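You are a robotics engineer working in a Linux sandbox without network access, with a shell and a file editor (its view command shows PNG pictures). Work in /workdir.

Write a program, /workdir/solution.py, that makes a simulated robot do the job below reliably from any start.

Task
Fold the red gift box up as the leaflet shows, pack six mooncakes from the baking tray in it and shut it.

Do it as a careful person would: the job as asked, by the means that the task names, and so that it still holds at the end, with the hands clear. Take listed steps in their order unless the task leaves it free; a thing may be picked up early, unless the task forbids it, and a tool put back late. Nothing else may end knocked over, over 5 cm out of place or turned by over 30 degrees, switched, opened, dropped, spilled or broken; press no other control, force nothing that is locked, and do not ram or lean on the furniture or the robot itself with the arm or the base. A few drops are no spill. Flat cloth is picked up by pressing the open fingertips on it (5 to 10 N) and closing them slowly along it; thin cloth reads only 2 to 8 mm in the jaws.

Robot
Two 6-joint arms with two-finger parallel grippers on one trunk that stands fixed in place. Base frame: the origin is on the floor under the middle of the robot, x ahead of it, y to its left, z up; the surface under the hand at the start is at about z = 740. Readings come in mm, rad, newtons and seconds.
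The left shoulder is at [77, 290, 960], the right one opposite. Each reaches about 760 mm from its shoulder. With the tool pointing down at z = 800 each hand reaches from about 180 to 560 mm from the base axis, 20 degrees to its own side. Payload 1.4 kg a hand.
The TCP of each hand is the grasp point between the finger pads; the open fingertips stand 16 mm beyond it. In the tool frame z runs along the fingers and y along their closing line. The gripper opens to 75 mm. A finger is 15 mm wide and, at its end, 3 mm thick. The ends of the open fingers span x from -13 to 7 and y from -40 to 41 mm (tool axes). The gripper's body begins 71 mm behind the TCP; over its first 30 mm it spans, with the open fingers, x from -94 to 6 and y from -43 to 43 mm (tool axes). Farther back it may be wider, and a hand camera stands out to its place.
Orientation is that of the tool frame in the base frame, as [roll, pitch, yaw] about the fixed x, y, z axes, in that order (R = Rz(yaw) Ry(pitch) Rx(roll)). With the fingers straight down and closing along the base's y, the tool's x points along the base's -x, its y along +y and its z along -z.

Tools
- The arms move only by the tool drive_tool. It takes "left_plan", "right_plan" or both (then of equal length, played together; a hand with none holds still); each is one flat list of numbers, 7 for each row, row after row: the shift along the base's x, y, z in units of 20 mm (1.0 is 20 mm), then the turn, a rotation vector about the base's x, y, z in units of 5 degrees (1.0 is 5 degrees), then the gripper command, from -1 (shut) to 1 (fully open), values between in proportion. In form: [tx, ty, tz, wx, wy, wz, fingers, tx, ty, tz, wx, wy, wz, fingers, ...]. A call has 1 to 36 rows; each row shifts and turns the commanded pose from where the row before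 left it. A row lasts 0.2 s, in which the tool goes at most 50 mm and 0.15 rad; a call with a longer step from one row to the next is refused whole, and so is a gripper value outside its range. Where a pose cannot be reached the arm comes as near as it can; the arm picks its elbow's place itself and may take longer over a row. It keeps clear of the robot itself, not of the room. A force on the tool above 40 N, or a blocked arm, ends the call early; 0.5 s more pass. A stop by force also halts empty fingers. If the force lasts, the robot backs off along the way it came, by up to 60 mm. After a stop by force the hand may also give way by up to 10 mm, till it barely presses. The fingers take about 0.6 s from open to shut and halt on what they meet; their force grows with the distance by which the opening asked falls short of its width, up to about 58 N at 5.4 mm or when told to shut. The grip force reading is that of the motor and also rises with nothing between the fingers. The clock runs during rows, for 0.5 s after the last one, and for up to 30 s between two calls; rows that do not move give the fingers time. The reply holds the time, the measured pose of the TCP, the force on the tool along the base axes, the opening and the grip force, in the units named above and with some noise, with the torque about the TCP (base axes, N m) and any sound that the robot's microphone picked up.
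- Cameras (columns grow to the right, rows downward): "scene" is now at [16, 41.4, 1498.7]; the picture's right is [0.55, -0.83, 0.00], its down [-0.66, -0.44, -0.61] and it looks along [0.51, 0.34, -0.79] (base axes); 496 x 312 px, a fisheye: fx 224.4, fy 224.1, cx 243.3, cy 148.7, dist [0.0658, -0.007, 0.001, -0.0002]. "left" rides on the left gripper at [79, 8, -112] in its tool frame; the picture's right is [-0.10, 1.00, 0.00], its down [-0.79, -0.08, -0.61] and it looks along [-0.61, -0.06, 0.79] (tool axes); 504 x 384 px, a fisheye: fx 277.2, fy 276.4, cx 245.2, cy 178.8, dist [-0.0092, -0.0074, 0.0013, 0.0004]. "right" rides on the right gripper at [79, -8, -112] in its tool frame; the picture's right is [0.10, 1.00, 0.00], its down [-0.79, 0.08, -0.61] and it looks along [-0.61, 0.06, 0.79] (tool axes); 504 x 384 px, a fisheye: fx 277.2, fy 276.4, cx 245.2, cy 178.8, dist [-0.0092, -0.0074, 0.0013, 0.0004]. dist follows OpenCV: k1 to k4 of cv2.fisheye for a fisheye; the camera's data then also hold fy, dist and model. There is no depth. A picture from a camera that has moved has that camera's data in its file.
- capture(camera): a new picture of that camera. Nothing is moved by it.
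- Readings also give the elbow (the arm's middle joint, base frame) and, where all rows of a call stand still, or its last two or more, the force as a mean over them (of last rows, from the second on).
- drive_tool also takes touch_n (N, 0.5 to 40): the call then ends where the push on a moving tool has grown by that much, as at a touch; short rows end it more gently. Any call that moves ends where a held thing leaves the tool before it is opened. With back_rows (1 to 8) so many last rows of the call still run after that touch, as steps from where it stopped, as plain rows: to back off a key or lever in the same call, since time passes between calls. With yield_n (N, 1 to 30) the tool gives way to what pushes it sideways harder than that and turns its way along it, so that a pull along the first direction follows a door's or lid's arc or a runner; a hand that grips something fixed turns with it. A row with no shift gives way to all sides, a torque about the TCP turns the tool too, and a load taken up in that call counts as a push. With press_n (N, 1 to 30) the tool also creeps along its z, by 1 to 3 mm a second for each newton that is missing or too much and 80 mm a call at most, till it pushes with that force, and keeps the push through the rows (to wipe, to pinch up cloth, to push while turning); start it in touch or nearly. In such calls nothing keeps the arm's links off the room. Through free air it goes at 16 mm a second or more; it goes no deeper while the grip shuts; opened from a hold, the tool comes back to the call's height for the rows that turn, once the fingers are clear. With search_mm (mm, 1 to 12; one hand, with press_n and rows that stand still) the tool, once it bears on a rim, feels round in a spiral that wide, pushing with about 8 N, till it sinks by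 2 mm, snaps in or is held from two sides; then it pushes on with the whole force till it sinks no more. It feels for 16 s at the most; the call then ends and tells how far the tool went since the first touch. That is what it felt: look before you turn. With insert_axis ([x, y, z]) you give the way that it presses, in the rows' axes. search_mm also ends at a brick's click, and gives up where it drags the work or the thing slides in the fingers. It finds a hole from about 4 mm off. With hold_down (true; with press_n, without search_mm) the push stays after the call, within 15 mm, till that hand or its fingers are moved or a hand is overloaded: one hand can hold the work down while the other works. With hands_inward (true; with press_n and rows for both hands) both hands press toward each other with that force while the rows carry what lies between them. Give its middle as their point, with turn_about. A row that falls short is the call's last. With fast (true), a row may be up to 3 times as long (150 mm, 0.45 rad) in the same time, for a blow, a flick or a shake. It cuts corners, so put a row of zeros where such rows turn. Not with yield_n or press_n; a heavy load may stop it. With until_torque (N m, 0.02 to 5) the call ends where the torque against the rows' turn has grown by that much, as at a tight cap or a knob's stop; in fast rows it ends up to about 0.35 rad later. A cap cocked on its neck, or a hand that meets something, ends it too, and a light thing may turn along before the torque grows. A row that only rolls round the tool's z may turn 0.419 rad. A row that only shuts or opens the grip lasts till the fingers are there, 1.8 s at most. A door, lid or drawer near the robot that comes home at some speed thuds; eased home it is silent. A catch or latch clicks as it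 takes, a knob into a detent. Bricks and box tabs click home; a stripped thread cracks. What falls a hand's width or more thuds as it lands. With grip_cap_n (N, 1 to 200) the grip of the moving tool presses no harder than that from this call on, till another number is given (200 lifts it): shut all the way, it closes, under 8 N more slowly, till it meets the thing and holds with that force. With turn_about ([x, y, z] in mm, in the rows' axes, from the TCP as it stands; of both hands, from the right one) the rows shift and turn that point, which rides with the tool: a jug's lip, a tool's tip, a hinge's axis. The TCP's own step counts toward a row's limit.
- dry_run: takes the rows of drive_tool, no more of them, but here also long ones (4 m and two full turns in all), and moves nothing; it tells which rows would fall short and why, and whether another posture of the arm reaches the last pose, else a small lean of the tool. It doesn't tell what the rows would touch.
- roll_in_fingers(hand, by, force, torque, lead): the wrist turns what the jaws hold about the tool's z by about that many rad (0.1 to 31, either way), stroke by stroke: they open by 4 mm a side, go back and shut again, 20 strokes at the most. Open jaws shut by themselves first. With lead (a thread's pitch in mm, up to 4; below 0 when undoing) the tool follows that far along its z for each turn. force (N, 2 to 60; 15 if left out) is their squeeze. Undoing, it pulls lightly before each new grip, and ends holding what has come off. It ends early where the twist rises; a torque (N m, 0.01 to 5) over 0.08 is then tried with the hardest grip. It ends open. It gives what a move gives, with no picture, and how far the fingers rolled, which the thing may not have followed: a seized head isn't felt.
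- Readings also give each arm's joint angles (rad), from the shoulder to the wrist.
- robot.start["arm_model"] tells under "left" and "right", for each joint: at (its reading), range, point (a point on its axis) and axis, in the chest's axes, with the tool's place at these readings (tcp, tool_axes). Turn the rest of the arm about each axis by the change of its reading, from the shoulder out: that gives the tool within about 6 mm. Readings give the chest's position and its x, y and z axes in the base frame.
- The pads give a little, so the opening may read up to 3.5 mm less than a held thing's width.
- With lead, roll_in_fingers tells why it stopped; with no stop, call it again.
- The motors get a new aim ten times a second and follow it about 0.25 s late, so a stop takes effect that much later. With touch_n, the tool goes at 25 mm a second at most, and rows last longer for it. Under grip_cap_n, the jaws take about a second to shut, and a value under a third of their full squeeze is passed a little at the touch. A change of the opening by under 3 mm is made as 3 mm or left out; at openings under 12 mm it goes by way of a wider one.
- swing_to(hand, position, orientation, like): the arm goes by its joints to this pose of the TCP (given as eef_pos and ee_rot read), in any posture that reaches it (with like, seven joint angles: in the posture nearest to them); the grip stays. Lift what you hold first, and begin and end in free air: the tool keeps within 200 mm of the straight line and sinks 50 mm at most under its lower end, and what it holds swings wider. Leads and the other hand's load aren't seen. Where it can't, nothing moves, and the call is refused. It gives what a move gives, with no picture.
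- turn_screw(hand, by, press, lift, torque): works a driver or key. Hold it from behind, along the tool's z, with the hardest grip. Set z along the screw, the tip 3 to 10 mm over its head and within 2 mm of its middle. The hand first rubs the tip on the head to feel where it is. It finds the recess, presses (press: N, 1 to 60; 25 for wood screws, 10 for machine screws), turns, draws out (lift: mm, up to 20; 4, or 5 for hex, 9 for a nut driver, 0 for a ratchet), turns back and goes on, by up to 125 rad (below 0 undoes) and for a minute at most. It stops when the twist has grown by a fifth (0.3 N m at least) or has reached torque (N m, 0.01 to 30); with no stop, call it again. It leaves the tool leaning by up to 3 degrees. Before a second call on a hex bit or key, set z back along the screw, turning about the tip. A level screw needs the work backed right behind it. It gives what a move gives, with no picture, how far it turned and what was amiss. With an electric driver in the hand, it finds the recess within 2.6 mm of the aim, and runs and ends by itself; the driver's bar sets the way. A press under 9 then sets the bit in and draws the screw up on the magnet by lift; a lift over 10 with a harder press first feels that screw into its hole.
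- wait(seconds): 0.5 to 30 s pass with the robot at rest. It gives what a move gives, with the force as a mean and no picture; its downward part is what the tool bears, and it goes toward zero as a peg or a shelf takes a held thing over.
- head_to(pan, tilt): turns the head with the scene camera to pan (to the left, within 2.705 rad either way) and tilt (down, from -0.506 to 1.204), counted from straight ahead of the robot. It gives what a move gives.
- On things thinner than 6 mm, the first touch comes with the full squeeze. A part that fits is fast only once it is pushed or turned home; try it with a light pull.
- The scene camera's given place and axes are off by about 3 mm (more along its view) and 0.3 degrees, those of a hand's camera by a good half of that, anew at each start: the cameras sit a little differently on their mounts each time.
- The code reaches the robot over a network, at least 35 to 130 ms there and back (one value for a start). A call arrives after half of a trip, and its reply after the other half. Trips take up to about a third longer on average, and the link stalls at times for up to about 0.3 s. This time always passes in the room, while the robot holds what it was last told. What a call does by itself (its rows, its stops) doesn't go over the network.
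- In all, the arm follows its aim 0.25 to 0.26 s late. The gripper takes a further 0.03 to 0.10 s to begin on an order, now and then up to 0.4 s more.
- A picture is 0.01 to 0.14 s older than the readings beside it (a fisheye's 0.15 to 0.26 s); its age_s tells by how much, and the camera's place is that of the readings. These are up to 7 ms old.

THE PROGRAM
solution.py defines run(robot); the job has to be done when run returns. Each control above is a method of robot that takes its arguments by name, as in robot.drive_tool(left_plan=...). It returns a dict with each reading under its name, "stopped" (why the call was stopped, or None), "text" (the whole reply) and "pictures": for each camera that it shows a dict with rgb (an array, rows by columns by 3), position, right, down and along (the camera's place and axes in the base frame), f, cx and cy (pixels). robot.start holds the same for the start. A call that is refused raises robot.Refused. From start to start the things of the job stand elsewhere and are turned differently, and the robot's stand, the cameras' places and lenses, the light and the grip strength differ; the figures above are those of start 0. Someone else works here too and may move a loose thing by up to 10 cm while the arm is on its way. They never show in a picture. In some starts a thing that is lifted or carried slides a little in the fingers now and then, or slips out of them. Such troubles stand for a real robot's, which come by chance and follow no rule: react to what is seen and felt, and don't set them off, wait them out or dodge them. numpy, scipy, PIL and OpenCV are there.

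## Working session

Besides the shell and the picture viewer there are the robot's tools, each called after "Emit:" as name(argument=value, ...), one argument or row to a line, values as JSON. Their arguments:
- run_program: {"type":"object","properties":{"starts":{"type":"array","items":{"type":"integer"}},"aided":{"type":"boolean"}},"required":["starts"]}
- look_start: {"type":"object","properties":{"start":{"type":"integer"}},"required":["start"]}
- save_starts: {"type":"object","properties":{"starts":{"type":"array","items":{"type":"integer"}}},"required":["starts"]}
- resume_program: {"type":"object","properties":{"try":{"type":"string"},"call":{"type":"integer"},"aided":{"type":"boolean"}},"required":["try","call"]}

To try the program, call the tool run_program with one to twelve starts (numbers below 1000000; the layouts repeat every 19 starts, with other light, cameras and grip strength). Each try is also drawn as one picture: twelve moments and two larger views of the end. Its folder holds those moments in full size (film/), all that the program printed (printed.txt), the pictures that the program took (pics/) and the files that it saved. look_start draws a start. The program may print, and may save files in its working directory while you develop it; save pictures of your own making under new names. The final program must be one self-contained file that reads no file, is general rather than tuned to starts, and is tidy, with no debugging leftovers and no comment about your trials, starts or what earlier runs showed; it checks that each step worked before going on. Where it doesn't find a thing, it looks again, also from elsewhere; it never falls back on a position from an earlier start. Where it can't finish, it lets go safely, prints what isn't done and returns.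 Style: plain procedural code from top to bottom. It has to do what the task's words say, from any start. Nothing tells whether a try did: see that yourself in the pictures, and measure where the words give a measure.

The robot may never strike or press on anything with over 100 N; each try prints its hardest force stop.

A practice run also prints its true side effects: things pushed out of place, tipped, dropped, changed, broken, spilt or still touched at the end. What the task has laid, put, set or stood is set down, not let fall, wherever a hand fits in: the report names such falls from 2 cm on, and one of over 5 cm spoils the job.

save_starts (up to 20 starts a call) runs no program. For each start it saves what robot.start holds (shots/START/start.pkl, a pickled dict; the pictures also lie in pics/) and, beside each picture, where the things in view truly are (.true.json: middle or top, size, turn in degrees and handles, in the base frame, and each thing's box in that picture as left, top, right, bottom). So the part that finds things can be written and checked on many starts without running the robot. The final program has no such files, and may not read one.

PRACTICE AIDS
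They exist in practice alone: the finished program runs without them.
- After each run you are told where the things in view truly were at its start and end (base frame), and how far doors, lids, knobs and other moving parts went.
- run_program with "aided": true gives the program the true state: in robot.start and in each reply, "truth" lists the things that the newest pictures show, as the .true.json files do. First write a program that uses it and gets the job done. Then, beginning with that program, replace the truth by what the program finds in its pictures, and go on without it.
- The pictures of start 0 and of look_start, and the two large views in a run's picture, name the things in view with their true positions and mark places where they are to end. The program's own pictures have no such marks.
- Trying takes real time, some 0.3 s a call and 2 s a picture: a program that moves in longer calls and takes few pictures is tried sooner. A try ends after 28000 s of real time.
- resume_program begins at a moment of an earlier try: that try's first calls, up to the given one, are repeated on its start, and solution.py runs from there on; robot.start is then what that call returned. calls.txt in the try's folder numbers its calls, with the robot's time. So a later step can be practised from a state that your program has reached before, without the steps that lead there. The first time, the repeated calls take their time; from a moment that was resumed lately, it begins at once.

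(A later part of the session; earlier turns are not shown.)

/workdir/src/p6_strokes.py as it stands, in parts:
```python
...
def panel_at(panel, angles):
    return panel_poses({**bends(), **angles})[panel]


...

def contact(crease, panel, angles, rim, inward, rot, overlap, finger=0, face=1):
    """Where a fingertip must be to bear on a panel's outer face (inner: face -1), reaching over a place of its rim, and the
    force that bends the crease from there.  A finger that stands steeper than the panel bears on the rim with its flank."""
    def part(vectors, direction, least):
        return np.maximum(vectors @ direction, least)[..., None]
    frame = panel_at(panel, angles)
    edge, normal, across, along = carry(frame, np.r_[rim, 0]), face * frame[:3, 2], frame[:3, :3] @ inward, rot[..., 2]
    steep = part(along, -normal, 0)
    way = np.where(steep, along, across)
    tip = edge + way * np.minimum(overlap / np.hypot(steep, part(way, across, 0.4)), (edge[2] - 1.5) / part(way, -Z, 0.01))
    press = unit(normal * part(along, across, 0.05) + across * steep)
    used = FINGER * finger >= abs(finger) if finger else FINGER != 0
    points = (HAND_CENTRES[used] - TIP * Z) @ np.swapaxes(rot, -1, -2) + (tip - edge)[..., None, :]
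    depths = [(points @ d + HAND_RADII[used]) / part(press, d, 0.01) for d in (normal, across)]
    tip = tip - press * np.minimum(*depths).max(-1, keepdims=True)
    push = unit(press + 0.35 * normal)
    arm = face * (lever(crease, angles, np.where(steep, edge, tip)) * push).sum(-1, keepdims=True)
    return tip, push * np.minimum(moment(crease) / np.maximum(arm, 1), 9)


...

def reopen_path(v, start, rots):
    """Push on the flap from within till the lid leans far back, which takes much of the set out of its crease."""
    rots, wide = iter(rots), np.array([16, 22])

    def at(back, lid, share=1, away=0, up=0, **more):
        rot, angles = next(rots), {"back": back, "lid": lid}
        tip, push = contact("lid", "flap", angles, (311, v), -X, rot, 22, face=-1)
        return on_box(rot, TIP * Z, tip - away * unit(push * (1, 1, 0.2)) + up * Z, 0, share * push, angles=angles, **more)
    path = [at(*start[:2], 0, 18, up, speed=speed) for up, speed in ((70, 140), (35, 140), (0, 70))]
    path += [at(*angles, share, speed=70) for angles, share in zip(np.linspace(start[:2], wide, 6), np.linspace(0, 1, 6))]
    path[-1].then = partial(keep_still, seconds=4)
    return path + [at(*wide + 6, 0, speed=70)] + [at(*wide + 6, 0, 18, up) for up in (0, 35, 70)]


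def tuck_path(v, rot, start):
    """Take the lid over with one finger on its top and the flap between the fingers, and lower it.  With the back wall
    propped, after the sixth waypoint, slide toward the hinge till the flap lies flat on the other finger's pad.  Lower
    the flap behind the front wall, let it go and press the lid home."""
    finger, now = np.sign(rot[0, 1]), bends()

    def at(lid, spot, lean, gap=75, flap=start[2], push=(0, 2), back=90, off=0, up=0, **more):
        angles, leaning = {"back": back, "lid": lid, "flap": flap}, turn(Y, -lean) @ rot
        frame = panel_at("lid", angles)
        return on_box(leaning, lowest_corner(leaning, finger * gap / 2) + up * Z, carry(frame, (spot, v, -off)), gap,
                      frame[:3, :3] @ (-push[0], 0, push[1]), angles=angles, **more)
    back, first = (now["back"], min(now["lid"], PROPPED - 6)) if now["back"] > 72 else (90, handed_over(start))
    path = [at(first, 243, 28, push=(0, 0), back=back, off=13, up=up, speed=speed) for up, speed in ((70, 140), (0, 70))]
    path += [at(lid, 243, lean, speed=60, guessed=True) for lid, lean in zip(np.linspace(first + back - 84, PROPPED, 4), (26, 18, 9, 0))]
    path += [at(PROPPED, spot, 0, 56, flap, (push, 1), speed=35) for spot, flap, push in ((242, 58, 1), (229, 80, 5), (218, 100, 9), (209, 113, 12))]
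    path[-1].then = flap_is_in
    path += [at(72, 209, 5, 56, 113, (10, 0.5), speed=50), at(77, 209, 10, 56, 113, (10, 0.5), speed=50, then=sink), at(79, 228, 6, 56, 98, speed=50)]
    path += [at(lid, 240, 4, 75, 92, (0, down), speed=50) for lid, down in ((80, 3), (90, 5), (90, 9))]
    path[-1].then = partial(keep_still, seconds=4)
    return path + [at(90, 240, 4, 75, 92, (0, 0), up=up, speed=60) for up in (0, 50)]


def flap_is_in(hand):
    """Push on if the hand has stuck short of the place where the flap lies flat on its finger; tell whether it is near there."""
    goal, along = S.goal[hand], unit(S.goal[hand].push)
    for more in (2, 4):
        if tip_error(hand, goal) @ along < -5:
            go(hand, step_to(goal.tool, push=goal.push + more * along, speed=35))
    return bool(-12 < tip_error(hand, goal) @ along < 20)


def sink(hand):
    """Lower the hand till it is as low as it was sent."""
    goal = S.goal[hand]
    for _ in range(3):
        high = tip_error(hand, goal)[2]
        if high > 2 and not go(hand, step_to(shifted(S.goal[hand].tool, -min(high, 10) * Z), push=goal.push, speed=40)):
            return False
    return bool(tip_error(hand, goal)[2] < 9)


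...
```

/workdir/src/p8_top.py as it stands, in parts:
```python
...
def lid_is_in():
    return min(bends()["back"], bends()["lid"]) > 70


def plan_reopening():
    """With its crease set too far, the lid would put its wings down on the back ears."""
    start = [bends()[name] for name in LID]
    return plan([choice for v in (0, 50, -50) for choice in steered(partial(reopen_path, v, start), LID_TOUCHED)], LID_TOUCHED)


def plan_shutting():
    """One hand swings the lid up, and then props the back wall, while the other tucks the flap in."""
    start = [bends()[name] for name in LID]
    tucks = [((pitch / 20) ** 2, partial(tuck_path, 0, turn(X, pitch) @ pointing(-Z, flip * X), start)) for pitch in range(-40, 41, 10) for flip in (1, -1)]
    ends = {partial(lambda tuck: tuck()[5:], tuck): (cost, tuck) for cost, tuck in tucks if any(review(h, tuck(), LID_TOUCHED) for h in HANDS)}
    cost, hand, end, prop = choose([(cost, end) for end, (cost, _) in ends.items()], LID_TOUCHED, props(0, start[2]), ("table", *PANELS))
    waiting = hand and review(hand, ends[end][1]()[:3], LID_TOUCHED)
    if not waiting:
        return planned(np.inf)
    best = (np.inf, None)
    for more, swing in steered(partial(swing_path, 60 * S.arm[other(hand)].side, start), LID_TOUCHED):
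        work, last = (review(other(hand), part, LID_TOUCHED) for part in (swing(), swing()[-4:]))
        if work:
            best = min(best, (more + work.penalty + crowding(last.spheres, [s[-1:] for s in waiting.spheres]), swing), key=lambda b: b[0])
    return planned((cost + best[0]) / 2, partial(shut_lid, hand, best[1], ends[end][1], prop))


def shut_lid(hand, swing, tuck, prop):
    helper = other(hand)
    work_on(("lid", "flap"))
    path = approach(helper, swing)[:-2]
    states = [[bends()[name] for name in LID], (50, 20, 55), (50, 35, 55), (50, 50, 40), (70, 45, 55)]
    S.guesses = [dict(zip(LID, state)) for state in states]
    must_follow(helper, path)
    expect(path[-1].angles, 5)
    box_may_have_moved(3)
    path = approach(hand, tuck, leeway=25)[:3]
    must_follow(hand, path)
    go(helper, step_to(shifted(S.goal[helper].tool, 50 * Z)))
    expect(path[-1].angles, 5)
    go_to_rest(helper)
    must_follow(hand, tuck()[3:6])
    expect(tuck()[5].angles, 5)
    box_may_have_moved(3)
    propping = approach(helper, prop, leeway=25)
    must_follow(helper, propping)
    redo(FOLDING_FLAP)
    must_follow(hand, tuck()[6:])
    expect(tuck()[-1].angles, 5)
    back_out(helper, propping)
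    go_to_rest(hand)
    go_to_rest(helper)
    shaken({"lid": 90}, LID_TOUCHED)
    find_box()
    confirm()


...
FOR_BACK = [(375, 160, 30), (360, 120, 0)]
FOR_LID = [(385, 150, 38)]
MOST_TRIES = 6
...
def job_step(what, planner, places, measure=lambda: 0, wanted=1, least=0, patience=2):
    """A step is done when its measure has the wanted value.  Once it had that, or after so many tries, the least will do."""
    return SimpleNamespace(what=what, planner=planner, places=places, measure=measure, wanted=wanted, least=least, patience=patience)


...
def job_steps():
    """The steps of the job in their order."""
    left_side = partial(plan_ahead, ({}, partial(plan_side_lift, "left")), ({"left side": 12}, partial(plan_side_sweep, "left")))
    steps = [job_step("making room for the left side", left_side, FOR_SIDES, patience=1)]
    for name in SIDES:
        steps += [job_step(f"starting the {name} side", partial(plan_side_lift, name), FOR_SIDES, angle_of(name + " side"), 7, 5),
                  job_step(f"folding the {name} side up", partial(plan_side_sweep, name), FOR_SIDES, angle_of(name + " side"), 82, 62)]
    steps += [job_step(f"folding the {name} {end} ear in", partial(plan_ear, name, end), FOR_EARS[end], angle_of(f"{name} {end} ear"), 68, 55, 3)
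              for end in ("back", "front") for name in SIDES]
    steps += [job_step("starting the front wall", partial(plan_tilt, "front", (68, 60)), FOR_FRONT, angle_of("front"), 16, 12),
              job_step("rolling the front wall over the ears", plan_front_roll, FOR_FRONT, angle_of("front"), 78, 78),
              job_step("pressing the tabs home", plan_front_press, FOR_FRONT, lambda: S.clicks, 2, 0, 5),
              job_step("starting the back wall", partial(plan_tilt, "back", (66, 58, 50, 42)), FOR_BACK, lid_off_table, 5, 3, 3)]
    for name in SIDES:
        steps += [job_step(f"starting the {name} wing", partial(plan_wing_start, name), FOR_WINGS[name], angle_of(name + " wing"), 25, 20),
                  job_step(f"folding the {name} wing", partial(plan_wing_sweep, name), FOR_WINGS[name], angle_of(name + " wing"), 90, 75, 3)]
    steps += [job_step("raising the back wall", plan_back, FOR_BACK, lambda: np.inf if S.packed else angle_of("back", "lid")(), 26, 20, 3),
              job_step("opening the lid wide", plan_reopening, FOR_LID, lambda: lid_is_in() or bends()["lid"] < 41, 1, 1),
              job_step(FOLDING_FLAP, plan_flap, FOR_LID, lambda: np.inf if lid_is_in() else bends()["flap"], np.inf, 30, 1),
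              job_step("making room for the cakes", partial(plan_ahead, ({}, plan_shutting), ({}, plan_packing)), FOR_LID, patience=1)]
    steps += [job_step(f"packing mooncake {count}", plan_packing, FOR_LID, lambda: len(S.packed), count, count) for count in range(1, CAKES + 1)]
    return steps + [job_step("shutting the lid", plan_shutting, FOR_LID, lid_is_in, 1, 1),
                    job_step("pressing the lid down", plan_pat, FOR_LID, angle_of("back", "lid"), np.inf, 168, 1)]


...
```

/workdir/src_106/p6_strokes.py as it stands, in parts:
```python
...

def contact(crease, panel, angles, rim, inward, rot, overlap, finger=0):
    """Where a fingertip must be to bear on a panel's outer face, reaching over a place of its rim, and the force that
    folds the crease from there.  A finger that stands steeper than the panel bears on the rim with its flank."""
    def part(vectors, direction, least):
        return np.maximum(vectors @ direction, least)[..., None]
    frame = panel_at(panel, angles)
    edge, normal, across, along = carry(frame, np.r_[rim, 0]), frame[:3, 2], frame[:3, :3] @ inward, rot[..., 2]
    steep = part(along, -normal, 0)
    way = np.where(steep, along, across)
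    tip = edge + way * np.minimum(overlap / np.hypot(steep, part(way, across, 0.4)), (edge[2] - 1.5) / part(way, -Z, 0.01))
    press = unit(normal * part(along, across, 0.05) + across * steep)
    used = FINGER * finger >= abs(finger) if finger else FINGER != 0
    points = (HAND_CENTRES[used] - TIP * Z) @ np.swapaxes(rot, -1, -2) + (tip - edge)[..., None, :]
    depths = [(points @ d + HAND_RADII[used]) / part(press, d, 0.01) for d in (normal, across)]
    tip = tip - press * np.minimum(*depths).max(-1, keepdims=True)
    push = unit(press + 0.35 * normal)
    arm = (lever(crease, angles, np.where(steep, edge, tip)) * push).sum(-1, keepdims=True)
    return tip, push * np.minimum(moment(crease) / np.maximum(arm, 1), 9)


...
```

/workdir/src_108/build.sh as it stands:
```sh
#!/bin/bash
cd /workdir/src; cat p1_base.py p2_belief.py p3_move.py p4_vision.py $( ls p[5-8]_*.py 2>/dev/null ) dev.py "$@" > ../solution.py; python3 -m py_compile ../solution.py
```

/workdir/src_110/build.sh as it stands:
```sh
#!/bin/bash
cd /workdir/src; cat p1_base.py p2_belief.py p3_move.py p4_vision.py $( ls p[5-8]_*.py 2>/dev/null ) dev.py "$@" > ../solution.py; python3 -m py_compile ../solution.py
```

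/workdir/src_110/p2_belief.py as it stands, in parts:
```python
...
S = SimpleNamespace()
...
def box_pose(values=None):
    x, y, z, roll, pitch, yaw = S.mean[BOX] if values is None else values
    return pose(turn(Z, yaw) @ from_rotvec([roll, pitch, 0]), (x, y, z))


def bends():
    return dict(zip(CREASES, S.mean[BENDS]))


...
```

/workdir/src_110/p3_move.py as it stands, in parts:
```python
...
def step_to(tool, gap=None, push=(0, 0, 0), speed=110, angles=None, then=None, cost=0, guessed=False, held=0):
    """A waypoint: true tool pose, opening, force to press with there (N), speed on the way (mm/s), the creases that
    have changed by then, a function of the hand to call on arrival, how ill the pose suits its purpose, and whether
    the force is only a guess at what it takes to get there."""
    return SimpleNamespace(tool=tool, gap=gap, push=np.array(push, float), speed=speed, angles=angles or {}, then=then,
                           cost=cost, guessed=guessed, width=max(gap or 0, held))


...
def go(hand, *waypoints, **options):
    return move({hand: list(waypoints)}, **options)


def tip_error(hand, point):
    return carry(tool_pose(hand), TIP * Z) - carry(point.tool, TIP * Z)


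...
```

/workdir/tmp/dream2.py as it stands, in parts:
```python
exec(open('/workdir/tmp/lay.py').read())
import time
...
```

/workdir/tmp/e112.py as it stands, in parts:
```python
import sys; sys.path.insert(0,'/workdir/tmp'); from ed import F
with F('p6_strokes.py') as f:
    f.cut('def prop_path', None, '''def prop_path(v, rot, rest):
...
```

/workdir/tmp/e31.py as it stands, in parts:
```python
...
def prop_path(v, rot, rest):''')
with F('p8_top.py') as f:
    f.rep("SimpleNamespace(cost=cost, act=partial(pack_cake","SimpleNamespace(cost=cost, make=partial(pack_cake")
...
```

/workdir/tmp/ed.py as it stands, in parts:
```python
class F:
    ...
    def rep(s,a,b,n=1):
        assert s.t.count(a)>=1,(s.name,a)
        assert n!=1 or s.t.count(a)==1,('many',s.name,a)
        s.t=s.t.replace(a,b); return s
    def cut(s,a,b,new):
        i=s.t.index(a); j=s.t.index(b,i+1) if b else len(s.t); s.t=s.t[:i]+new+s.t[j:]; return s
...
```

```bash
cd /workdir; python3 tmp/sw2.py 111_start62 628 1000 | cut -c1-1500; cat tmp/d2.txt
```

```text
look [ 2.7 -2.4 -0.7]; 632l(274,196)e(1,1,-4) 34/0/39; 633l(275,172)e(2,0,6) 34/0/39; 634l(274,133)e(2,0,2) 34/0/39; 635l(258,124)e(0,1,-6) 34/0/39; 636l(220,161)e(-1,-3,-3) 44/0/40; 637l(180,191)e(2,2,-2) 56/2/40; 638l(136,209)e(1,-1,0) 67/4/40; 639l(88,216)e(-1,-1,-1) 80/5/40; 640l(42,212)e(-1,1,-1) 90/8/40; 641l(9,201)e(4,1,1) -/20/40; 642l(-26,180)e(3,0,0) -/35/40; look [ 4.9 -1.2  0.1]; 646r(-16,140)e(-1,-4,1) -/36/40; 647r(-39,120)e(-3,-4,-6) -/44/39 BOX(-2,-1,0); 650r(-57,111)e(-2,-4,-1) -/54/39; 651r(-65,106)e(-2,-4,-1) -/60/39; 652r(-68,102)e(-1,-2,1) -/65/39; look [ 4.  -4.5 -0.1]; 656l(113,78)e(1,-1,0) 90/65/39; 657l(94,30)e(0,0,2) 90/65/39; 658l(86,14)e(0,0,1) 90/65/39; 659l(84,9)e(2,0,2) 90/65/39; 660l(84,5)e(3,0,2) 90/65/39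; 661l(85,4)e(3,0,2) 90/65/39; 662l(85,7)e(3,-1,4) 90/65/39; 663r(-59,101)e(-1,-1,0) 90/67/40; 664r(-33,94)e(13,-8,-2) 90/74/40; 665r(-36,80)e(0,-9,-12) 90/79/40; 666r(-37,71)e(-10,-10,-18) 90/82/40; 667r(-39,64)e(-9,-13,-16) 90/86/34; 668r(-39,67)e(-6,-8,-3) 90/86/33; 669r(-60,62)e(-8,-6,-10) 90/85/33; 670r(-80,61)e(-7,-6,-12) 90/86/33; 671r(-80,57)e(-4,-5,4) 90/88/12; 672r(-79,58)e(-4,-5,4) 90/88/11; 674r(-80,57)e(-4,-4,4) 90/88/14; 675r(-79,91)e(0,0,-1) 90/72/25; look [ 2.9 -2.7  0.2]flap=40/25; 
===== opening the lid wide; look [ 2.6 -2.7  0.3]; 683l(29,259)e(0,1,0) 52/51/-; 684l(33,226)e(3,0,2) 52/51/-; 685l(27,191)e(0,0,1) 52/51/-; 686l(45,191)e(1,2,0) 51/51/-; 687l(94,195)e(2,-1,1) 43/45/-; 688l(140,189)e(3,1,0) 37/38/-; 689l(182,176)e(3,2,1) 29/33/-; 690l(218,154)e(4,1,2) 22/27/-; 691l(251,125)e(8,1,3) 9/27/-; 693l(218,147)e(2,5,-3) 14/35/-; 694l(198,150)e(0,0,-1) 15/36/-; 695l(200,184)e(1,2,-2) 15/36/-; 696l(200,219)e(1,-1,-2) 15/36/-; look [ 2.3 -2.7  0.3]back=22/15 lid=31/36; look [ 2.4 -2.8  0.2]; 
===== folding the flap; look [ 2.6 -2.9  0.2]; 703l(207,218)e(1,0,4) -/-/25; 704l(216,148)e(3,-1,2) -/-/25; 705l(214,144)e(1,-1,-2) -/38/43 BOX(2,3,0); 706l(208,141)e(0,-1,-3) 12/43/57; 707l(204,141)e(0,-1,0) 12/44/72; 708l(201,137)e(0,-2,0) 11/44/89; 709l(199,135)e(1,-2,2) 11/44/105; 711l(200,135)e(0,0,-1) 9/46/94; 712l(202,138)e(0,-1,-2) 10/45/83; 713l(204,142)e(-1,-1,0) 12/43/72; 714l(206,144)e(-1,-1,0) 13/42/61; 715l(210,144)e(0,-1,-1) 14/41/50; 716l(211,144)e(0,0,0) -/41/50; 717l(196,198)e(0,0,-3) -/41/50; look [ 3.  -2.8 -0.5]; look [ 2.8 -2.9 -0.5]; 
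===== opening the lid wide; look [ 2.7 -2.9 -0.5]; 724l(173,220)e(1,0,-1) 16/41/-; 725l(168,187)e(-1,-1,0) 16/41/-; 726l(170,152)e(1,1,0) 16/41/-; 727l(191,151)e(1,2,-1) 16/39/-; 728l(202,145)e(1,-1,-2) 16/36/48; 729l(214,142)e(4,1,0) 15/33/45; 730l(224,137)e(5,0,1) 12/31/44; 731l(234,133)e(7,0,3) 10/30/44; 732l(245,127)e(11,-3,4) 7/28/44; 734l(209,146)e(3,2,-3) 13/36/44; 735l(184,146)e(-1,-1,-3) 13/36/44; 736l(186,181)e(2,0,-3) 13/36/44; 737l(191,216)e(3,0,-2) 13/36/44; look [ 2.3 -3.1 -0.4]back=21/13 lid=28/36 flap=50/44; look [ 2.3 -3.2 -0.5]; 
===== shutting the lid; look [ 2.3 -3.2 -0.6]; 744l(243,216)e(3,-1,0) 13/36/44; 745l(241,185)e(1,-1,3) 13/36/44; 746l(242,154)e(3,-2,8) 13/36/44; 747l(226,140)e(1,1,-7) 13/36/44; 748l(171,181)e(0,-1,-3) 22/46/46; 749l(108,200)e(1,2,-2) 32/54/48; 750l(45,197)e(3,0,-2) 39/63/51; 751l(-16,175)e(1,2,-2) -/60/55; 752l(-57,142)e(8,5,4) -/85/81; 753l(-62,140)e(7,6,4) -/84/86; 754l(-65,138)e(6,6,4) -/84/92; 755l(-66,134)e(7,5,2) -/84/102; look [ 3.3 -2.5 -0.5]lid=49/85 flap=76/102; 759r(-46,116)e(-2,-4,1) -/85/102; 760r(-72,84)e(-13,-4,-12) -/85/101; 763r(-80,79)e(-13,-4,-10) 25/-/-; 764r(-70,81)e(-7,-3,-6) 25/-/-; 765r(-70,90)e(-6,-3,-3) 25/-/-; 766r(-69,96)e(-5,-5,-3) 25/-/-;  BOX(-77,-98,-25); look [80.3 96.5 24.5]back=90/0 lid=67/33 flap=44/58; look [ 6.  -3.7 -0.3]back=43/0 lid=14/33 flap=53/58; 
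TROUBLE the box has moved; look [ 6.9 -3.6  0.2]; 
===== shutting the lid; look [ 5.9 -3.6  0.2];  BOX(16,22,5);  BOX(20,29,7);  BOX(20,25,7);  BOX(20,23,6); look [ 2.3 -1.7 -0.4]; look [ 2.2 -1.9 -0.3]; look [ 2.2 -1.9 -0.3]; 792l(251,203)e(3,-1,3) 5/36/58; 793l(250,169)e(2,0,4) 5/36/58; 794l(248,130)e(1,0,0) 5/36/58; 795l(234,125)e(0,0,-5) 6/37/58; 796l(178,172)e(-1,-1,-1) 16/48/58; 797l(114,194)e(0,1,-1) 17/48/58; 798l(46,188)e(-1,2,-4) 17/48/58; 799l(-11,164)e(4,1,-5) -/48/58; 800l(-60,124)e(8,0,-6) 17/-/-; 801l(-63,118)e(5,0,-3) 17/-/-; 802l(-65,119)e(4,0,-1) 17/-/-; look [ 2.9 -2.6 -0.6]; 
TROUBLE a panel has moved; look [ 2.  -2.2  0.1]; 
===== opening the lid wide; look [ 1.7 -2.1 -0.2]; 811l(147,228)e(0,0,0) 17/48/-; 812l(142,195)e(0,-2,1) 17/48/-; 813l(139,161)e(0,-2,1) 17/48/-; 814l(162,158)e(1,1,-1) 16/47/-; 815l(176,156)e(0,-1,1) 14/45/-; 816l(193,151)e(3,0,2) 12/41/55; 817l(208,143)e(3,1,2) 10/39/53; 818l(223,135)e(4,0,3) 8/35/50; 819l(241,129)e(10,1,7) 5/32/46; 821l(205,146)e(5,1,-1) 5/35/46; 822l(179,146)e(0,-2,-1) 5/35/46; 823l(182,179)e(0,0,-3) 5/35/46; 824l(187,215)e(0,-1,-1) 5/35/46; look [ 2.1 -2.8 -0.1]lid=23/35 flap=58/46; look [ 2.3 -2.8 -0.1]back=13/5 lid=23/35 flap=57/46; 
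===== shutting the lid; look [ 2.3 -2.8 -0.1]back=13/5 lid=23/35 flap=57/46; look [ 2.3 -2.8 -0.1]back=13/5 lid=23/35 flap=57/46; 832l(262,190)e(1,1,-4) 5/35/46; 833l(260,150)e(-1,2,-8) 5/35/46; 834l(268,135)e(7,-1,11) 5/35/46; 835l(254,120)e(7,-2,-3) 4/42/55 BOX(-1,-1,1); 836l(198,164)e(-2,-1,-4) 12/44/55; 837l(140,195)e(-1,0,-2) 18/48/55; 838l(79,200)e(1,1,-3) 18/48/55; 839l(16,190)e(1,1,-2) -/48/55; 840l(-34,161)e(4,0,-5) -/48/55; 841l(-41,160)e(1,2,-4) -/48/55; 842l(-37,158)e(5,-1,-2) -/48/55; look [ 3.4 -2.4  0.1]flap=60/55; 
TROUBLE a panel has moved; look [ 2.2 -2.7  0.4]back=22/18 lid=43/48 flap=60/55; 
===== opening the lid wide; look [ 2.  -2.7  0.3]; 851l(140,229)e(-1,2,0) 18/48/-; 852l(136,198)e(0,-1,2) 18/48/-; 853l(132,164)e(0,-1,0) 18/48/-; 854l(155,163)e(2,-1,2) 17/47/-; 855l(170,158)e(1,-1,2) 14/45/-; 856l(186,152)e(2,2,3) 12/42/-; 857l(205,146)e(6,0,5) 9/39/-; 858l(215,131)e(3,3,-1) 7/36/53; 859l(224,100)e(0,10,-22) 3/34/51; 861l(202,153)e(8,-4,6) 4/35/51; 862l(167,145)e(-5,2,-3) 4/35/51; 863l(176,175)e(0,2,-6) 4/35/51; 864l(182,210)e(1,0,-5) 4/35/51; look [ 2.4 -2.9  0.5]back=11/4 lid=28/35 flap=58/51; look [ 2.5 -2.8  0.4]back=9/4 lid=30/35; 
===== shutting the lid; look [ 2.5 -2.9  0.5]; 871l(257,197)e(0,1,2) 4/35/51; 872l(256,161)e(-2,1,1) 4/35/51; 873l(256,126)e(-2,1,1) 4/35/51; 874l(245,119)e(1,1,-5) 4/35/52; 875l(190,165)e(-3,0,-5) 15/46/52; 876l(127,197)e(-2,0,-1) 17/48/52; 877l(60,197)e(-2,2,-2) 17/48/52; 878l(0,179)e(-1,1,-3) -/48/52; 879l(-47,144)e(5,0,-3) 17/-/-; 880l(-54,142)e(3,1,-3) 17/-/-; 881l(-54,138)e(4,0,-4) 17/-/-; look [ 2.7 -2.4  0.2]; 
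TROUBLE a panel has moved; look [ 2.3 -2.7  0.5]flap=57/52; 
===== opening the lid wide; look [ 2.1 -2.7  0.4]; 890l(103,251)e(0,0,0) 17/48/-; 891l(96,232)e(-2,-1,0) 17/48/-; 892l(117,176)e(2,1,0) 17/48/-; 893l(130,175)e(-3,-1,1) 17/48/-; 894l(152,169)e(1,0,1) 14/46/-; 895l(179,149)e(4,2,-6) 10/42/-; 896l(192,149)e(2,-2,2) 8/41/-; 897l(207,139)e(4,-2,2) 6/38/-; 898l(231,119)e(12,1,-4) 2/34/-; 900l(180,147)e(-4,0,-6) 4/35/-; 901l(156,162)e(-2,0,3) 4/35/-; 902l(145,199)e(1,-1,-2) 4/35/-; 903l(157,223)e(0,1,-2) 4/35/-; look [ 2.2 -2.8  0.5]back=9/4; look [ 2.  -2.8  0.4]; 
===== shutting the lid; look [ 2.  -2.8  0.3]; 910l(256,195)e(1,1,1) 4/35/52; 911l(257,160)e(2,1,1) 4/35/52; 912l(256,126)e(2,1,2) 4/35/52; 913l(240,118)e(0,2,-6) 4/36/52; 914l(188,167)e(0,0,-3) 15/46/52; 915l(125,192)e(0,1,-4) 25/56/52; 916l(58,198)e(0,2,-2) 34/65/53; 917l(-4,178)e(1,1,-3) -/-/58; 918l(-54,141)e(5,1,-3) -/-/-; 919l(-60,140)e(2,1,-2) -/-/-; 920l(-58,135)e(4,-1,-1) -/-/-; look [ 2.7 -2.6  0.3]; 
TROUBLE a panel has moved; look [ 2.4 -2.4  0.6]; 
===== opening the lid wide; look [ 2.2 -2.4  0.4]; 929l(154,225)e(0,0,1) 16/47/-; 930l(154,191)e(1,1,2) 16/47/-; 931l(154,156)e(1,0,1) 16/47/-; 932l(171,156)e(-1,0,0) 16/46/-; 933l(187,153)e(2,0,1) 14/43/55; 934l(200,148)e(1,2,2) 13/40/53; 935l(217,142)e(5,2,3) 9/36/50; 936l(233,136)e(10,-3,5) 6/34/48; 937l(243,132)e(11,0,9) 3/34/48; 939l(207,145)e(2,1,-3) 4/35/48; 940l(188,143)e(1,-1,-3) 4/35/48; 941l(187,174)e(0,0,-7) 4/35/48; 942l(187,214)e(-1,-1,-3) 4/35/48; look [ 2.9 -2.6  0.2]back=13/4 lid=26/35 flap=58/48; look [ 3.1 -2.9  0.2]back=11/4 lid=25/35 flap=57/48; 
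===== shutting the lid; look [ 3.  -2.9  0.2]back=9/4 lid=29/35 flap=53/48; 949l(262,189)e(3,1,-1) 4/35/48; 950l(260,160)e(0,1,4) 4/35/48; 951l(261,122)e(1,0,2) 4/35/48; 952l(245,112)e(-1,1,-9) 4/35/49; 953l(195,162)e(-2,1,-4) 14/45/50; 954l(136,190)e(0,1,-5) 24/53/50; 955l(71,200)e(0,1,-3) 32/62/52; 956l(11,186)e(1,2,-3) -/47/54; 957l(-41,154)e(5,0,-4) 16/-/-; 958l(-46,151)e(3,0,-3) 16/-/-; 959l(-46,148)e(4,0,-4) 16/-/-; look [ 3.4 -2.6 -0.1]; 
TROUBLE a panel has moved; look [ 2.8 -2.8  0.2]flap=58/54; 
Traceback (most recent call last):; 
File "solution.py", line 2650, in run; 
File "solution.py", line 2541, in work_through; 
FAILED
0 (405, 160, 5)  ff[>(325, 150, 48)]shil(325, 150, 48)c0:3top110l mrfc:21 31s
1 (365, 271, 16)  ff[>(325, 150, 48)]shil(325, 150, 48)c0:3top110l mrfc:21 45s
2 (438, 181, 18)  ff[>(345, 130, 48)]shil(345, 130, 48)c0:3top110l mrfc:18 52s
3 (357, 171, 8)  ff[>(345, 130, 48)]shil(345, 130, 48)c0:3top110l mrfc:18 51s
4 (414, 167, -17)  ff[>(345, 130, 48)]shil(345, 130, 48)c0:3top110l mrfc:18 48s
5 (460, 164, 27)  ff[>(365, 110, 48)]shil(365, 110, 48)c0:3top110l mrfc:15 49s
6 (407, 161, -7)  ff[>(345, 130, 48)]shil(345, 130, 48)c0:3top110l mrfc:18 54s
7 (279, 132, 54)  ff[>(325, 150, 48)]shil(325, 150, 48)c0:8top110l mrfc:21 42s
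8 (344, 203, 30)  ff[>(345, 150, 48)]shil(345, 150, 48)c0:3top110l mrfc:20 35s
9 (385, 110, 65)  ff[>(385, 90, 48)]shil(385, 90, 48)c0:3top110l mrfc:22 75s
10 (348, 223, 18)  ff[>(345, 130, 48)]shil(345, 130, 48)c0:5top110l mrfc:22 65s
11 (423, 166, 16)  ff[>(345, 130, 48)]shil(345, 130, 48)c0:3top110l mrfc:18 53s
12 (353, 246, 40)  ff[>(345, 130, 48)]shil(345, 130, 48)c0:3top110l mrfc:23 38s
13 (252, 163, 36)  ff[>(345, 130, 48)]shil(345, 130, 48)c0:3top110l mrfc:18 57s
14 (370, 162, -25)  ff[>(345, 130, 48)]shil(345, 130, 48)c0:3top110l mrfc:18 54s
15 (295, 119, 51)  ff[>(345, 130, 48)]shil(345, 130, 48)c0:3top110l mrfc:18 57s
16 (284, 142, 40)  ff[>(345, 130, 48)]shil(345, 130, 48)c0:3top110l mrfc:18 52s
17 (395, 232, 44)  ff[>(345, 170, 48)]shil(345, 170, 48)c0:3top110l mrfc:22 34s
18 (373, 197, 16)  ff[>(345, 130, 48)]shil(345, 130, 48)c0:3top110l mrfc:18 54s
```

```bash
cd /workdir/src; python3 - <<'E'
import sys; sys.path.insert(0,'/workdir/tmp')
from ed import F
with F('p6_strokes.py') as f:
    f.cut("def reopen_path","def tuck_path","")
    f.cut("def flap_is_in","def sink",'''def flap_is_in(hand):
    """Push on if the hand has stuck short of the place where the flap lies flat on its finger; tell whether it is near
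    there.  A finger that has slid over the flap takes the lid down instead."""
    goal, (along, _, inward) = S.goal[hand], (box_pose() @ panel_at("lid", S.goal[hand].angles))[:3, :3].T * [[-1], [1], [1]]
    for more in (2, 4):
        if tip_error(hand, goal) @ along < -5 and tip_error(hand, goal) @ inward < 11:
            go(hand, step_to(goal.tool, push=goal.push + more * along, speed=35))
    return bool(-12 < tip_error(hand, goal) @ along < 20 and tip_error(hand, goal) @ inward < 13)


''')
    f.rep(", finger=0, face=1):",", finger=0):")
    f.rep("a panel's outer face (inner: face -1), reaching","a panel's outer face, reaching")
    f.rep("face * frame[:3, 2]","frame[:3, 2]")
    f.rep("arm = face * (lever","arm = (lever")
with F('p8_top.py') as f:
    f.cut("def plan_reopening","def plan_shutting","")
    f.rep("""              job_step("opening the lid wide", plan_reopening, FOR_LID, lambda: lid_is_in() or bends()["lid"] < 41, 1, 1),
""","")
    f.rep("FOR_LID = [(385, 150, 38)]","FOR_LID = [(355, 135, 45)]")
    f.rep("(50, 50, 40), (70, 45, 55)","(50, 48, 45), (70, 45, 55)")
E
grep -n "def contact" -A3 p6_strokes.py; ./build.sh
```

```text
152:def contact(crease, panel, angles, rim, inward, rot, overlap, finger=0):
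153-    """Where a fingertip must be to bear on a panel's outer face, reaching over a place of its rim, and the
154-    force that bends the crease from there.  A finger that stands steeper than the panel bears on the rim with its flank."""
155-    def part(vectors, direction, least):
```

Emit:
resume_program(
  try="106_start62",
  call=628,
  aided=true,
)

```text
start 62: the program ran to its end; ended at 2188 s after 405 calls; force stops 0; side effects: none; picture: runs/112_start62/film.png
truly, at the start (base frame, mm): red gift box middle [460.0, 163.0, 741.0], turned -63.0 degrees; mooncake middle [364.0, -188.0, 756.0], turned 105.0 degrees; red gift box inside top [461.0, 164.0, 743.0], turned -63.0 degrees; mooncake middle [366.0, -109.0, 756.0], turned 88.0 degrees; mooncake middle [526.0, -113.0, 756.0], turned 156.0 degrees; mooncake middle [446.0, -111.0, 756.0], turned 122.0 degrees; mooncake middle [444.0, -191.0, 756.0], turned 139.0 degrees; mooncake middle [524.0, -193.0, 756.0], turned 173.0 degrees; red gift box inner wall middle [320.0, 93.0, 741.0], turned to -0.0 degrees (shut 90.0, open 0.0); red gift box wall top middle [344.0, 106.0, 741.0], turned to -0.0 degrees (shut 90.0, open 0.0); red gift box front wall middle [369.0, 118.0, 741.0], turned to -0.0 degrees (shut 90.0, open 0.0); red gift box right front ear middle [425.0, 5.0, 741.0], turned to -0.0 degrees (shut 90.0, open 0.0); baking tray middle [445.0, -151.0, 746.0], turned -92.0 degrees; red gift box left front ear middle [312.0, 230.0, 741.0], turned to -0.0 degrees (shut 90.0, open 0.0); red gift box right side middle [516.0, 51.0, 741.0], turned to 0.0 degrees (shut 90.0, open 0.0); red gift box left side middle [403.0, 276.0, 741.0], turned to 0.0 degrees (shut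 90.0, open 0.0)
truly, at the end (base frame, mm): red gift box middle [343.0, 53.0, 741.0], turned -21.0 degrees; mooncake middle [282.0, 55.0, 755.0], turned -95.0 degrees; red gift box inside top [344.0, 55.0, 743.0], turned -21.0 degrees; mooncake middle [305.0, 112.0, 755.0], turned -160.0 degrees; mooncake middle [386.0, 16.0, 755.0], turned 109.0 degrees; mooncake middle [358.0, 94.0, 755.0], turned 166.0 degrees; mooncake middle [412.0, 70.0, 755.0], turned -165.0 degrees; mooncake middle [336.0, 41.0, 755.0], turned 18.0 degrees; red gift box left lid wing middle [283.0, 158.0, 850.0], turned to 99.6 degrees (shut 90.0, open 0.0); red gift box lid flap middle [367.0, 115.0, 931.0], turned to 50.1 degrees (shut 90.0, open 0.0); red gift box lid middle [377.0, 142.0, 850.0], turned to 48.4 degrees (shut 90.0, open 0.0); baking tray middle [450.0, -173.0, 746.0], turned -84.0 degrees; red gift box left back ear middle [301.0, 149.0, 765.0], turned to 87.9 degrees (shut 90.0, open 0.0); red gift box wall top middle [317.0, -16.0, 791.0], turned to 82.0 degrees (shut 90.0, open 0.0); red gift box back wall middle [376.0, 139.0, 761.0], turned to 51.3 degrees (shut 90.0, open 0.0); red gift box front wall middle [316.0, -19.0, 766.0], turned to 89.5 degrees (shut 90.0, open 0.0)
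truly, parts that move: red gift box inner wall turns from 90 (shut) to 0 (open) degrees: -0 at the start, -0 to 97.9 on the way, 97.1 at the end; red gift box wall top turns from 90 (shut) to 0 (open) degrees: -0 at the start, -0 to 82.9 on the way, 82 at the end; red gift box front wall turns from 90 (shut) to 0 (open) degrees: -0 at the start, -0 to 89.6 on the way, 89.5 at the end; red gift box right front ear turns from 90 (shut) to 0 (open) degrees: -0 at the start, -0 to 89.6 on the way, 89.6 at the end; red gift box left front ear turns from 90 (shut) to 0 (open) degrees: -0 at the start, -0 to 89.6 on the way, 89.6 at the end; red gift box right side turns from 90 (shut) to 0 (open) degrees: 0 at the start, 0 to 90.6 on the way, 90.5 at the end; red gift box left side turns from 90 (shut) to 0 (open) degrees: 0 at the start, 0 to 91 on the way, 91 at the end; red gift box left lid wing turns from 90 (shut) to 0 (open) degrees: 100.4 at the start, 99.6 to 100.4 on the way, 99.6 at the end
Broken off while shutting the lid: a stroke was cut short.
Broken off while shutting the lid: the box has moved.
Broken off while shutting the lid: the box has moved.
Broken off while shutting the lid: the box has moved.
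Broken off while shutting the lid: the box has moved.
Broken off while shutting the lid: the box has moved.
Broken off while shutting the lid: the box has moved.
Broken off while shutting the lid: the box has moved.
Broken off while shutting the lid: the box has moved.
Broken off while shutting the lid: the box has moved.
Broken off while shutting the lid: the box has moved.
```

```bash
cd /workdir; python3 tmp/sw2.py 112_start62 662 1000 | cut -c1-1700
```

```text
662l(84,7)e(2,0,4) 90/65/39; 663r(-59,101)e(-1,-2,0) 90/67/40; 664r(-33,94)e(13,-9,-3) 90/74/40; 665r(-36,79)e(0,-10,-13) 90/80/40; 666r(-39,69)e(-11,-12,-19) 90/83/40; 
TROUBLE a stroke was cut short; 667r(-32,70)e(-5,-12,-19) 90/83/40;  BOX(-14,-9,0);  BOX(-2,0,1); look [ 3.  -2.3 -0.3]back=31/51 lid=66/46; 
===== folding the flap; look [ 3.  -2.3 -0.3]lid=66/46; look [ 2.9 -2.3 -0.3]lid=66/46;  BOX(-3,4,3);  BOX(-1,10,5);  BOX(-1,11,4);  BOX(-2,10,5); look [ 2.  -2.  -1.3]back=33/51 lid=63/46; look [ 2.  -1.8 -0.9]lid=56/46 flap=32/39; look [ 1.8 -1.5 -0.8]lid=50/46; 692r(28,229)e(-1,-4,-4) -/-/39; 693r(78,193)e(-2,-1,2) -/-/39; 694r(78,193)e(-2,-2,1) -/-/44; 695r(78,186)e(0,-2,-2) 45/52/56; 696r(74,185)e(-2,-2,0) 46/52/67; 697r(75,182)e(-1,-2,1) 46/52/79; 698r(75,178)e(-1,-2,1) 45/52/92; 700r(75,180)e(-1,-2,0) 44/54/83; 701r(75,183)e(-1,-2,0) 45/53/73; 702r(76,185)e(-1,-2,-1) 45/53/63; 703r(77,187)e(-1,-2,-2) 46/52/53; 704r(77,194)e(-3,-2,2) 53/44/45; 705r(77,194)e(-3,-2,2) -/44/44; 706r(35,225)e(0,-2,-1) -/44/44; look [ 1.7 -1.2 -0.4]back=47/51; look [ 1.9 -1.1 -0.4]back=45/51 lid=49/44; 
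===== shutting the lid; look [ 2.1 -1.  -0.3];  BOX(-2,-2,0);  BOX(2,-6,-2);  BOX(-1,-11,-2);  BOX(1,-8,-2);  BOX(0,-8,-2); look [ 1.7 -0.6 -0.6]; look [ 1.9 -0.6 -0.5]; look [ 2.2 -0.5 -0.4]; look [ 2.1 -0.5 -0.4]; 729l(124,226)e(1,1,1) 50/44/44; 730l(125,190)e(2,0,0) 50/44/44; 731l(124,157)e(1,-1,1) 50/44/44; 732l(110,154)e(1,0,-1) 50/44/44; 733l(78,160)e(-1,0,3) 56/48/44; 734l(52,152)e(1,0,1) 63/54/44; 735l(24,142)e(0,0,0) 70/58/44; 736l(1,139)e(3,-4,10) 71/58/44 BOX(-7,-17,6); 737l(2,138)e(1,-6,10) 72/58/44; 738l(2,133)e(0,-5,7) 72/58/44; 739l(-21,110)e(-2,1,0) 83/63/44; 740l(-24,108)e(-3,4,-1) 83/64/44; 741l(-25,105)e(-3,4,-3) 84/66/44; look [ 4.1 -0.6 -0.9]; 
TROUBLE the box has moved; look [ 2.5 -2.1 -1.4]back=33/51 lid=66/47; 
===== shutting the lid; look [ 2.5 -2.1 -1.4]back=33/51 lid=66/47; look [ 2.6 -2.  -1.4]back=33/51 lid=66/47; 752l(120,215)e(1,0,1) 51/47/45; 753l(120,181)e(0,-2,1) 51/47/45; 754l(120,145)e(1,0,0) 51/47/45; 755l(107,142)e(2,2,-2) 51/47/45; 756l(70,147)e(1,0,2) 59/50/45; 757l(37,136)e(2,0,1) 68/56/45; 758l(2,130)e(-2,0,10) 71/58/45 BOX(-11,-16,6); 759l(4,126)e(-5,-1,10) 72/58/45; 760l(7,122)e(-4,-2,7) 73/58/45; 761l(-15,90)e(0,0,-2) 84/68/45; 762l(-16,93)e(2,1,-3) 84/67/45; 763l(-33,69)e(5,-1,-2) 90/80/45; 764l(-38,66)e(4,-1,-3) 90/82/45; 765l(-39,67)e(4,0,0) 90/82/45; look [ 8.6  6.8 -0.7]back=99/90 lid=72/82; 
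TROUBLE the box has moved; look [ 1.2 -0.9 -0.3]lid=44/48; 
===== shutting the lid; look [ 1.8 -1.2 -0.2]; 775l(106,227)e(-1,0,0) 51/48/45; 776l(106,194)e(-1,1,2) 51/48/45; 777l(106,159)e(0,0,1) 51/48/45; 778l(92,156)e(0,1,-1) 51/48/45; 779l(65,158)e(-1,0,2) 58/52/45; 780l(39,150)e(-1,0,1) 64/56/45; 781l(16,144)e(-1,1,5) 65/59/45 BOX(-6,-10,4); 782l(-7,138)e(-4,-1,14) 66/59/45 BOX(-7,-18,6); 783l(-3,133)e(-4,0,12) 66/59/45; 784l(-3,130)e(-5,0,10) 66/59/45; 785l(-19,115)e(-4,0,11) 67/59/45 BOX(-6,-20,6); 786l(-19,114)e(-3,0,8) 67/58/45; 787l(-19,113)e(-2,0,6) 68/58/45; 788l(-20,112)e(-1,0,6) 68/58/45; 789l(-24,109)e(-3,2,2) 68/58/45 BOX(-2,-4,2); 790l(-24,108)e(-2,2,3) 69/58/45; look [ 22.8  50.8 -18.2]back=90/69 lid=62/58 flap=49/45; look [ 4.  -5.6 -0.4]back=64/69 lid=62/58 flap=49/45; 
TROUBLE the box has moved; look [ 1.9 -5.3 -0.7]; 
===== shutting the lid; look [ 2.  -4.6 -0.7]; 802l(112,225)e(0,0,1) 51/48/45; 803l(112,191)e(0,1,2) 51/48/45; 804l(112,156)e(1,3,2) 51/48/45; 805l(99,154)e(2,0,1) 51/48/45; 806l(68,154)e(0,0,0) 59/52/45; 807l(40,147)e(1,1,1) 66/57/45; 808l(12,143)e(0,4,9) 70/58/45 BOX(-4,-10,4); 809l(13,141)e(-2,4,10) 70/58/45; 810l(14,138)e(-2,5,9) 71/58/45; 811l(-9,128)e(-3,13,16) 72/58/45 BOX(-3,-15,9); 812l(-8,126)e(-4,10,14) 73/58/45; 813l(-7,123)e(-4,8,12) 74/58/45; 814l(-27,92)e(-6,1,-1) 84/70/45; 815l(-24,91)e(0,1,-4) 84/69/45; 816l(-27,95)e(1,-1,-2) 84/67/45; 817l(-29,94)e(2,-2,-2) 84/68/45; 818l(-31,93)e(2,-3,-2) 85/69/45; look [ 2.8 -0.9 -1.9]; 
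TROUBLE the box has moved; look [ 2.1 -4.5 -0.4]back=46/51 lid=54/48; 
===== shutting the lid; look [ 2.7 -3.1 -0.6];  BOX(11,21,-11);  BOX(10,29,-11);  BOX(11,28,-11);  BOX(10,28,-11); look [ 3.6 -1.1 -0.5]; look [ 3.9 -1.2 -0.3]; look [ 3.8 -1.2 -0.4]; 843l(112,226)e(1,0,0) 51/48/45; 844l(111,194)e(0,0,3) 51/48/45; 845l(112,158)e(0,0,2) 51/48/45; 846l(99,153)e(2,0,-2) 51/48/45; 847l(70,156)e(2,-2,2) 58/51/45; 848l(43,148)e(2,0,0) 66/55/45; 849l(14,143)e(0,0,6) 70/58/45 BOX(-3,-6,3); 850l(-13,136)e(-6,1,16) 71/58/45 BOX(-14,-17,5); 851l(-8,130)e(-7,2,14) 72/58/45; 852l(-4,123)e(-5,2,9) 72/58/45; 853l(-24,118)e(-5,2,20) 73/58/45 BOX(-11,-10,3); 854l(-23,116)e(-7,2,18) 74/58/45; 855l(-21,112)e(-5,1,14) 74/58/45; 856l(-21,110)e(-4,1,13) 75/58/45; 857l(-21,108)e(-2,0,10) 76/59/45; 858l(-22,107)e(-2,0,8) 77/59/45; 859l(-24,106)e(0,0,8) 77/59/45; 860l(-25,104)e(-1,-1,6) 78/59/45; 861l(-26,103)e(0,-1,4) 79/59/45; look [ 31.8  31.8 -11.4]back=90/79 lid=66/59 flap=55/45; look [ 2.9 -0.1 -0.4]flap=55/45; 
TROUBLE the box has moved; look [3.8 0.2 0. ]lid=44/48; 
===== shutting the lid; look [ 3.9 -0.8  0.2]; 873l(106,227)e(1,0,-1) 51/48/45; 874l(104,194)e(0,-1,2) 51/48/45; 875l(104,158)e(0,0,0) 51/48/45; 876l(90,159)e(1,0,1) 52/48/45; 877l(64,158)e(0,1,2) 59/52/45; 878l(38,151)e(0,0,2) 64/57/45; 879l(14,145)e(-2,0,7) 65/60/45 BOX(-5,-12,4); 880l(-8,135)e(-5,-1,11) 66/60/45 BOX(-9,-20,6); 881l(-3,130)e(-4,-2,8) 66/59/45; 882l(-18,117)e(-2,-3,11) 66/59/45 BOX(-5,-15,5); 883l(-19,116)e(-3,-2,9) 66/59/45; 884l(-19,116)e(-3,-1,8) 67/59/45; 885l(-20,116)e(-2,-1,9) 67/59/45; 886l(-20,115)e(-2,-1,8) 67/59/45; 887l(-20,115)e(-2,-1,8) 68/58/45; 888l(-22,114)e(-2,1,9) 68/59/45; 889l(-22,114)e(-2,0,9) 68/58/45; 890l(-22,113)e(-2,0,8) 69/58/45; look [ 22.9  47.2 -15.8]back=90/70 flap=49/45; look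 [ 7.4 -0.8  0.6]flap=49/45; 
TROUBLE the box has moved; look [ 3.1 -3.3 -0.5]; 
===== shutting the lid; look [ 3.  -3.2 -0.4]; 902l(110,228)e(1,-1,4) 52/49/45; 903l(110,192)e(1,0,3) 52/49/45; 904l(110,156)e(1,1,2) 52/49/45; 905l(95,158)e(0,-1,4) 52/49/45; 906l(66,158)e(1,-2,5) 59/52/45; 907l(38,146)e(0,0,3) 66/58/45; 908l(9,143)e(-4,-6,11) 67/59/45 BOX(5,-18,12); 909l(11,140)e(-6,-10,11) 67/59/45; 910l(15,132)e(-3,-2,5) 67/58/45; 911l(-13,128)e(-7,-9,16) 67/59/45 BOX(8,-19,10); 912l(-12,126)e(-8,-11,15) 68/59/45; 913l(-8,117)e(-4,-5,7) 67/58/45; 914l(-31,106)e(-8,-11,13) 68/58/45 BOX(8,-21,7); 915l(-23,92)e(0,4,-2) 65/58/45; 916l(-23,92)e(4,9,-5) 66/58/45; 917l(-29,93)e(4,8,-4) 70/58/45; 918l(-31,93)e(4,8,-3) 72/58/45; look [-18.   53.8 -28.4]back=90/72 lid=69/58 flap=49/45; look [ 6.5 -2.2  1. ]lid=53/58 flap=56/45; 
TROUBLE the box has moved; look [ 6.1 -2.6  0.4]; 
===== shutting the lid; look [ 6.  -2.1  0.3];  BOX(1,-3,0);  BOX(5,29,-13);  BOX(2,34,-13);  BOX(4,36,-14);  BOX(5,37,-14); look [ 5.4  2.  -0.6]; look [ 5.6  1.9 -0.2]; look [ 5.8  1.8 -0.1]; 945l(110,228)e(1,0,2) 51/48/45; 946l(109,193)e(0,0,2) 51/48/45; 947l(109,158)e(0,0,3) 51/48/45; 948l(96,157)e(1,-1,2) 51/48/45; 949l(70,156)e(2,0,2) 58/51/45; 950l(39,150)e(-2,1,2) 65/57/45; 951l(18,144)e(2,-4,8) 67/58/45 BOX(-3,-14,6); 952l(19,142)e(2,-6,6) 67/58/45; 953l(19,140)e(2,-2,5) 67/58/45; 954l(-4,129)e(3,-5,10) 67/58/45 BOX(-8,-19,8); 955l(-3,128)e(2,-6,8) 67/59/45; 956l(-3,126)e(3,-6,6) 68/58/45; 957l(-21,113)e(4,-8,11) 68/58/45 BOX(-5,-18,7); 958l(-21,112)e(5,-10,10) 68/58/45; 959l(-24,107)e(3,-4,4) 68/58/45 BOX(-3,0,1); 960l(-25,105)e(4,-1,4) 69/58/45; 961l(-28,103)e(2,1,1) 69/58/45 BOX(1,-3,2); 962l(-27,102)e(3,2,2) 69/58/45;  BOX(2,1,2); look [ 21.8  54.8 -26.1]back=90/70 lid=67/58; look [ 4.1 -1.4 -0.5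]back=67/71; 
TROUBLE the box has moved; look [ 3.8 -1.4 -0.3]flap=45/50; 
===== shutting the lid; look [ 3.9 -1.1 -0.3]; 974l(110,233)e(1,-1,7) 52/49/50; 975l(108,189)e(-1,2,-2) 52/49/50; 976l(110,155)e(0,3,-1) 52/49/50; 977l(96,156)e(0,0,0) 52/49/50; 978l(69,156)e(0,0,1) 59/52/50; 979l(42,151)e(0,2,2) 65/57/50; 980l(16,138)e(0,2,0) 68/58/50 BOX(-8,-13,6); 981l(-9,133)e(-2,-7,9) 69/58/50 BOX(5,-20,9); 982l(-6,128)e(-3,-6,7) 69/58/50; 983l(-28,121)e(-6,-16,20) 69/58/50 BOX(6,-20,6); 984l(-23,111)e(-2,-12,10) 70/58/50; 985l(-18,102)e(2,2,-1) 68/58/50; 986l(-24,99)e(2,6,-4) 68/58/50 BOX(4,-4,2); 987l(-26,99)e(3,8,-5) 69/58/50 BOX(2,-2,1); 988l(-27,99)e(4,8,-4) 69/58/50 BOX(1,-2,0); look [ -6.1  59.9 -24.3]back=90/69 lid=66/58; look [ 7.3 -1.   0.3]lid=54/58; 
TROUBLE the box has moved; look [ 6.7 -0.8  0.1]; 
===== shutting the lid; look [6.9 0.3 0.1]
```

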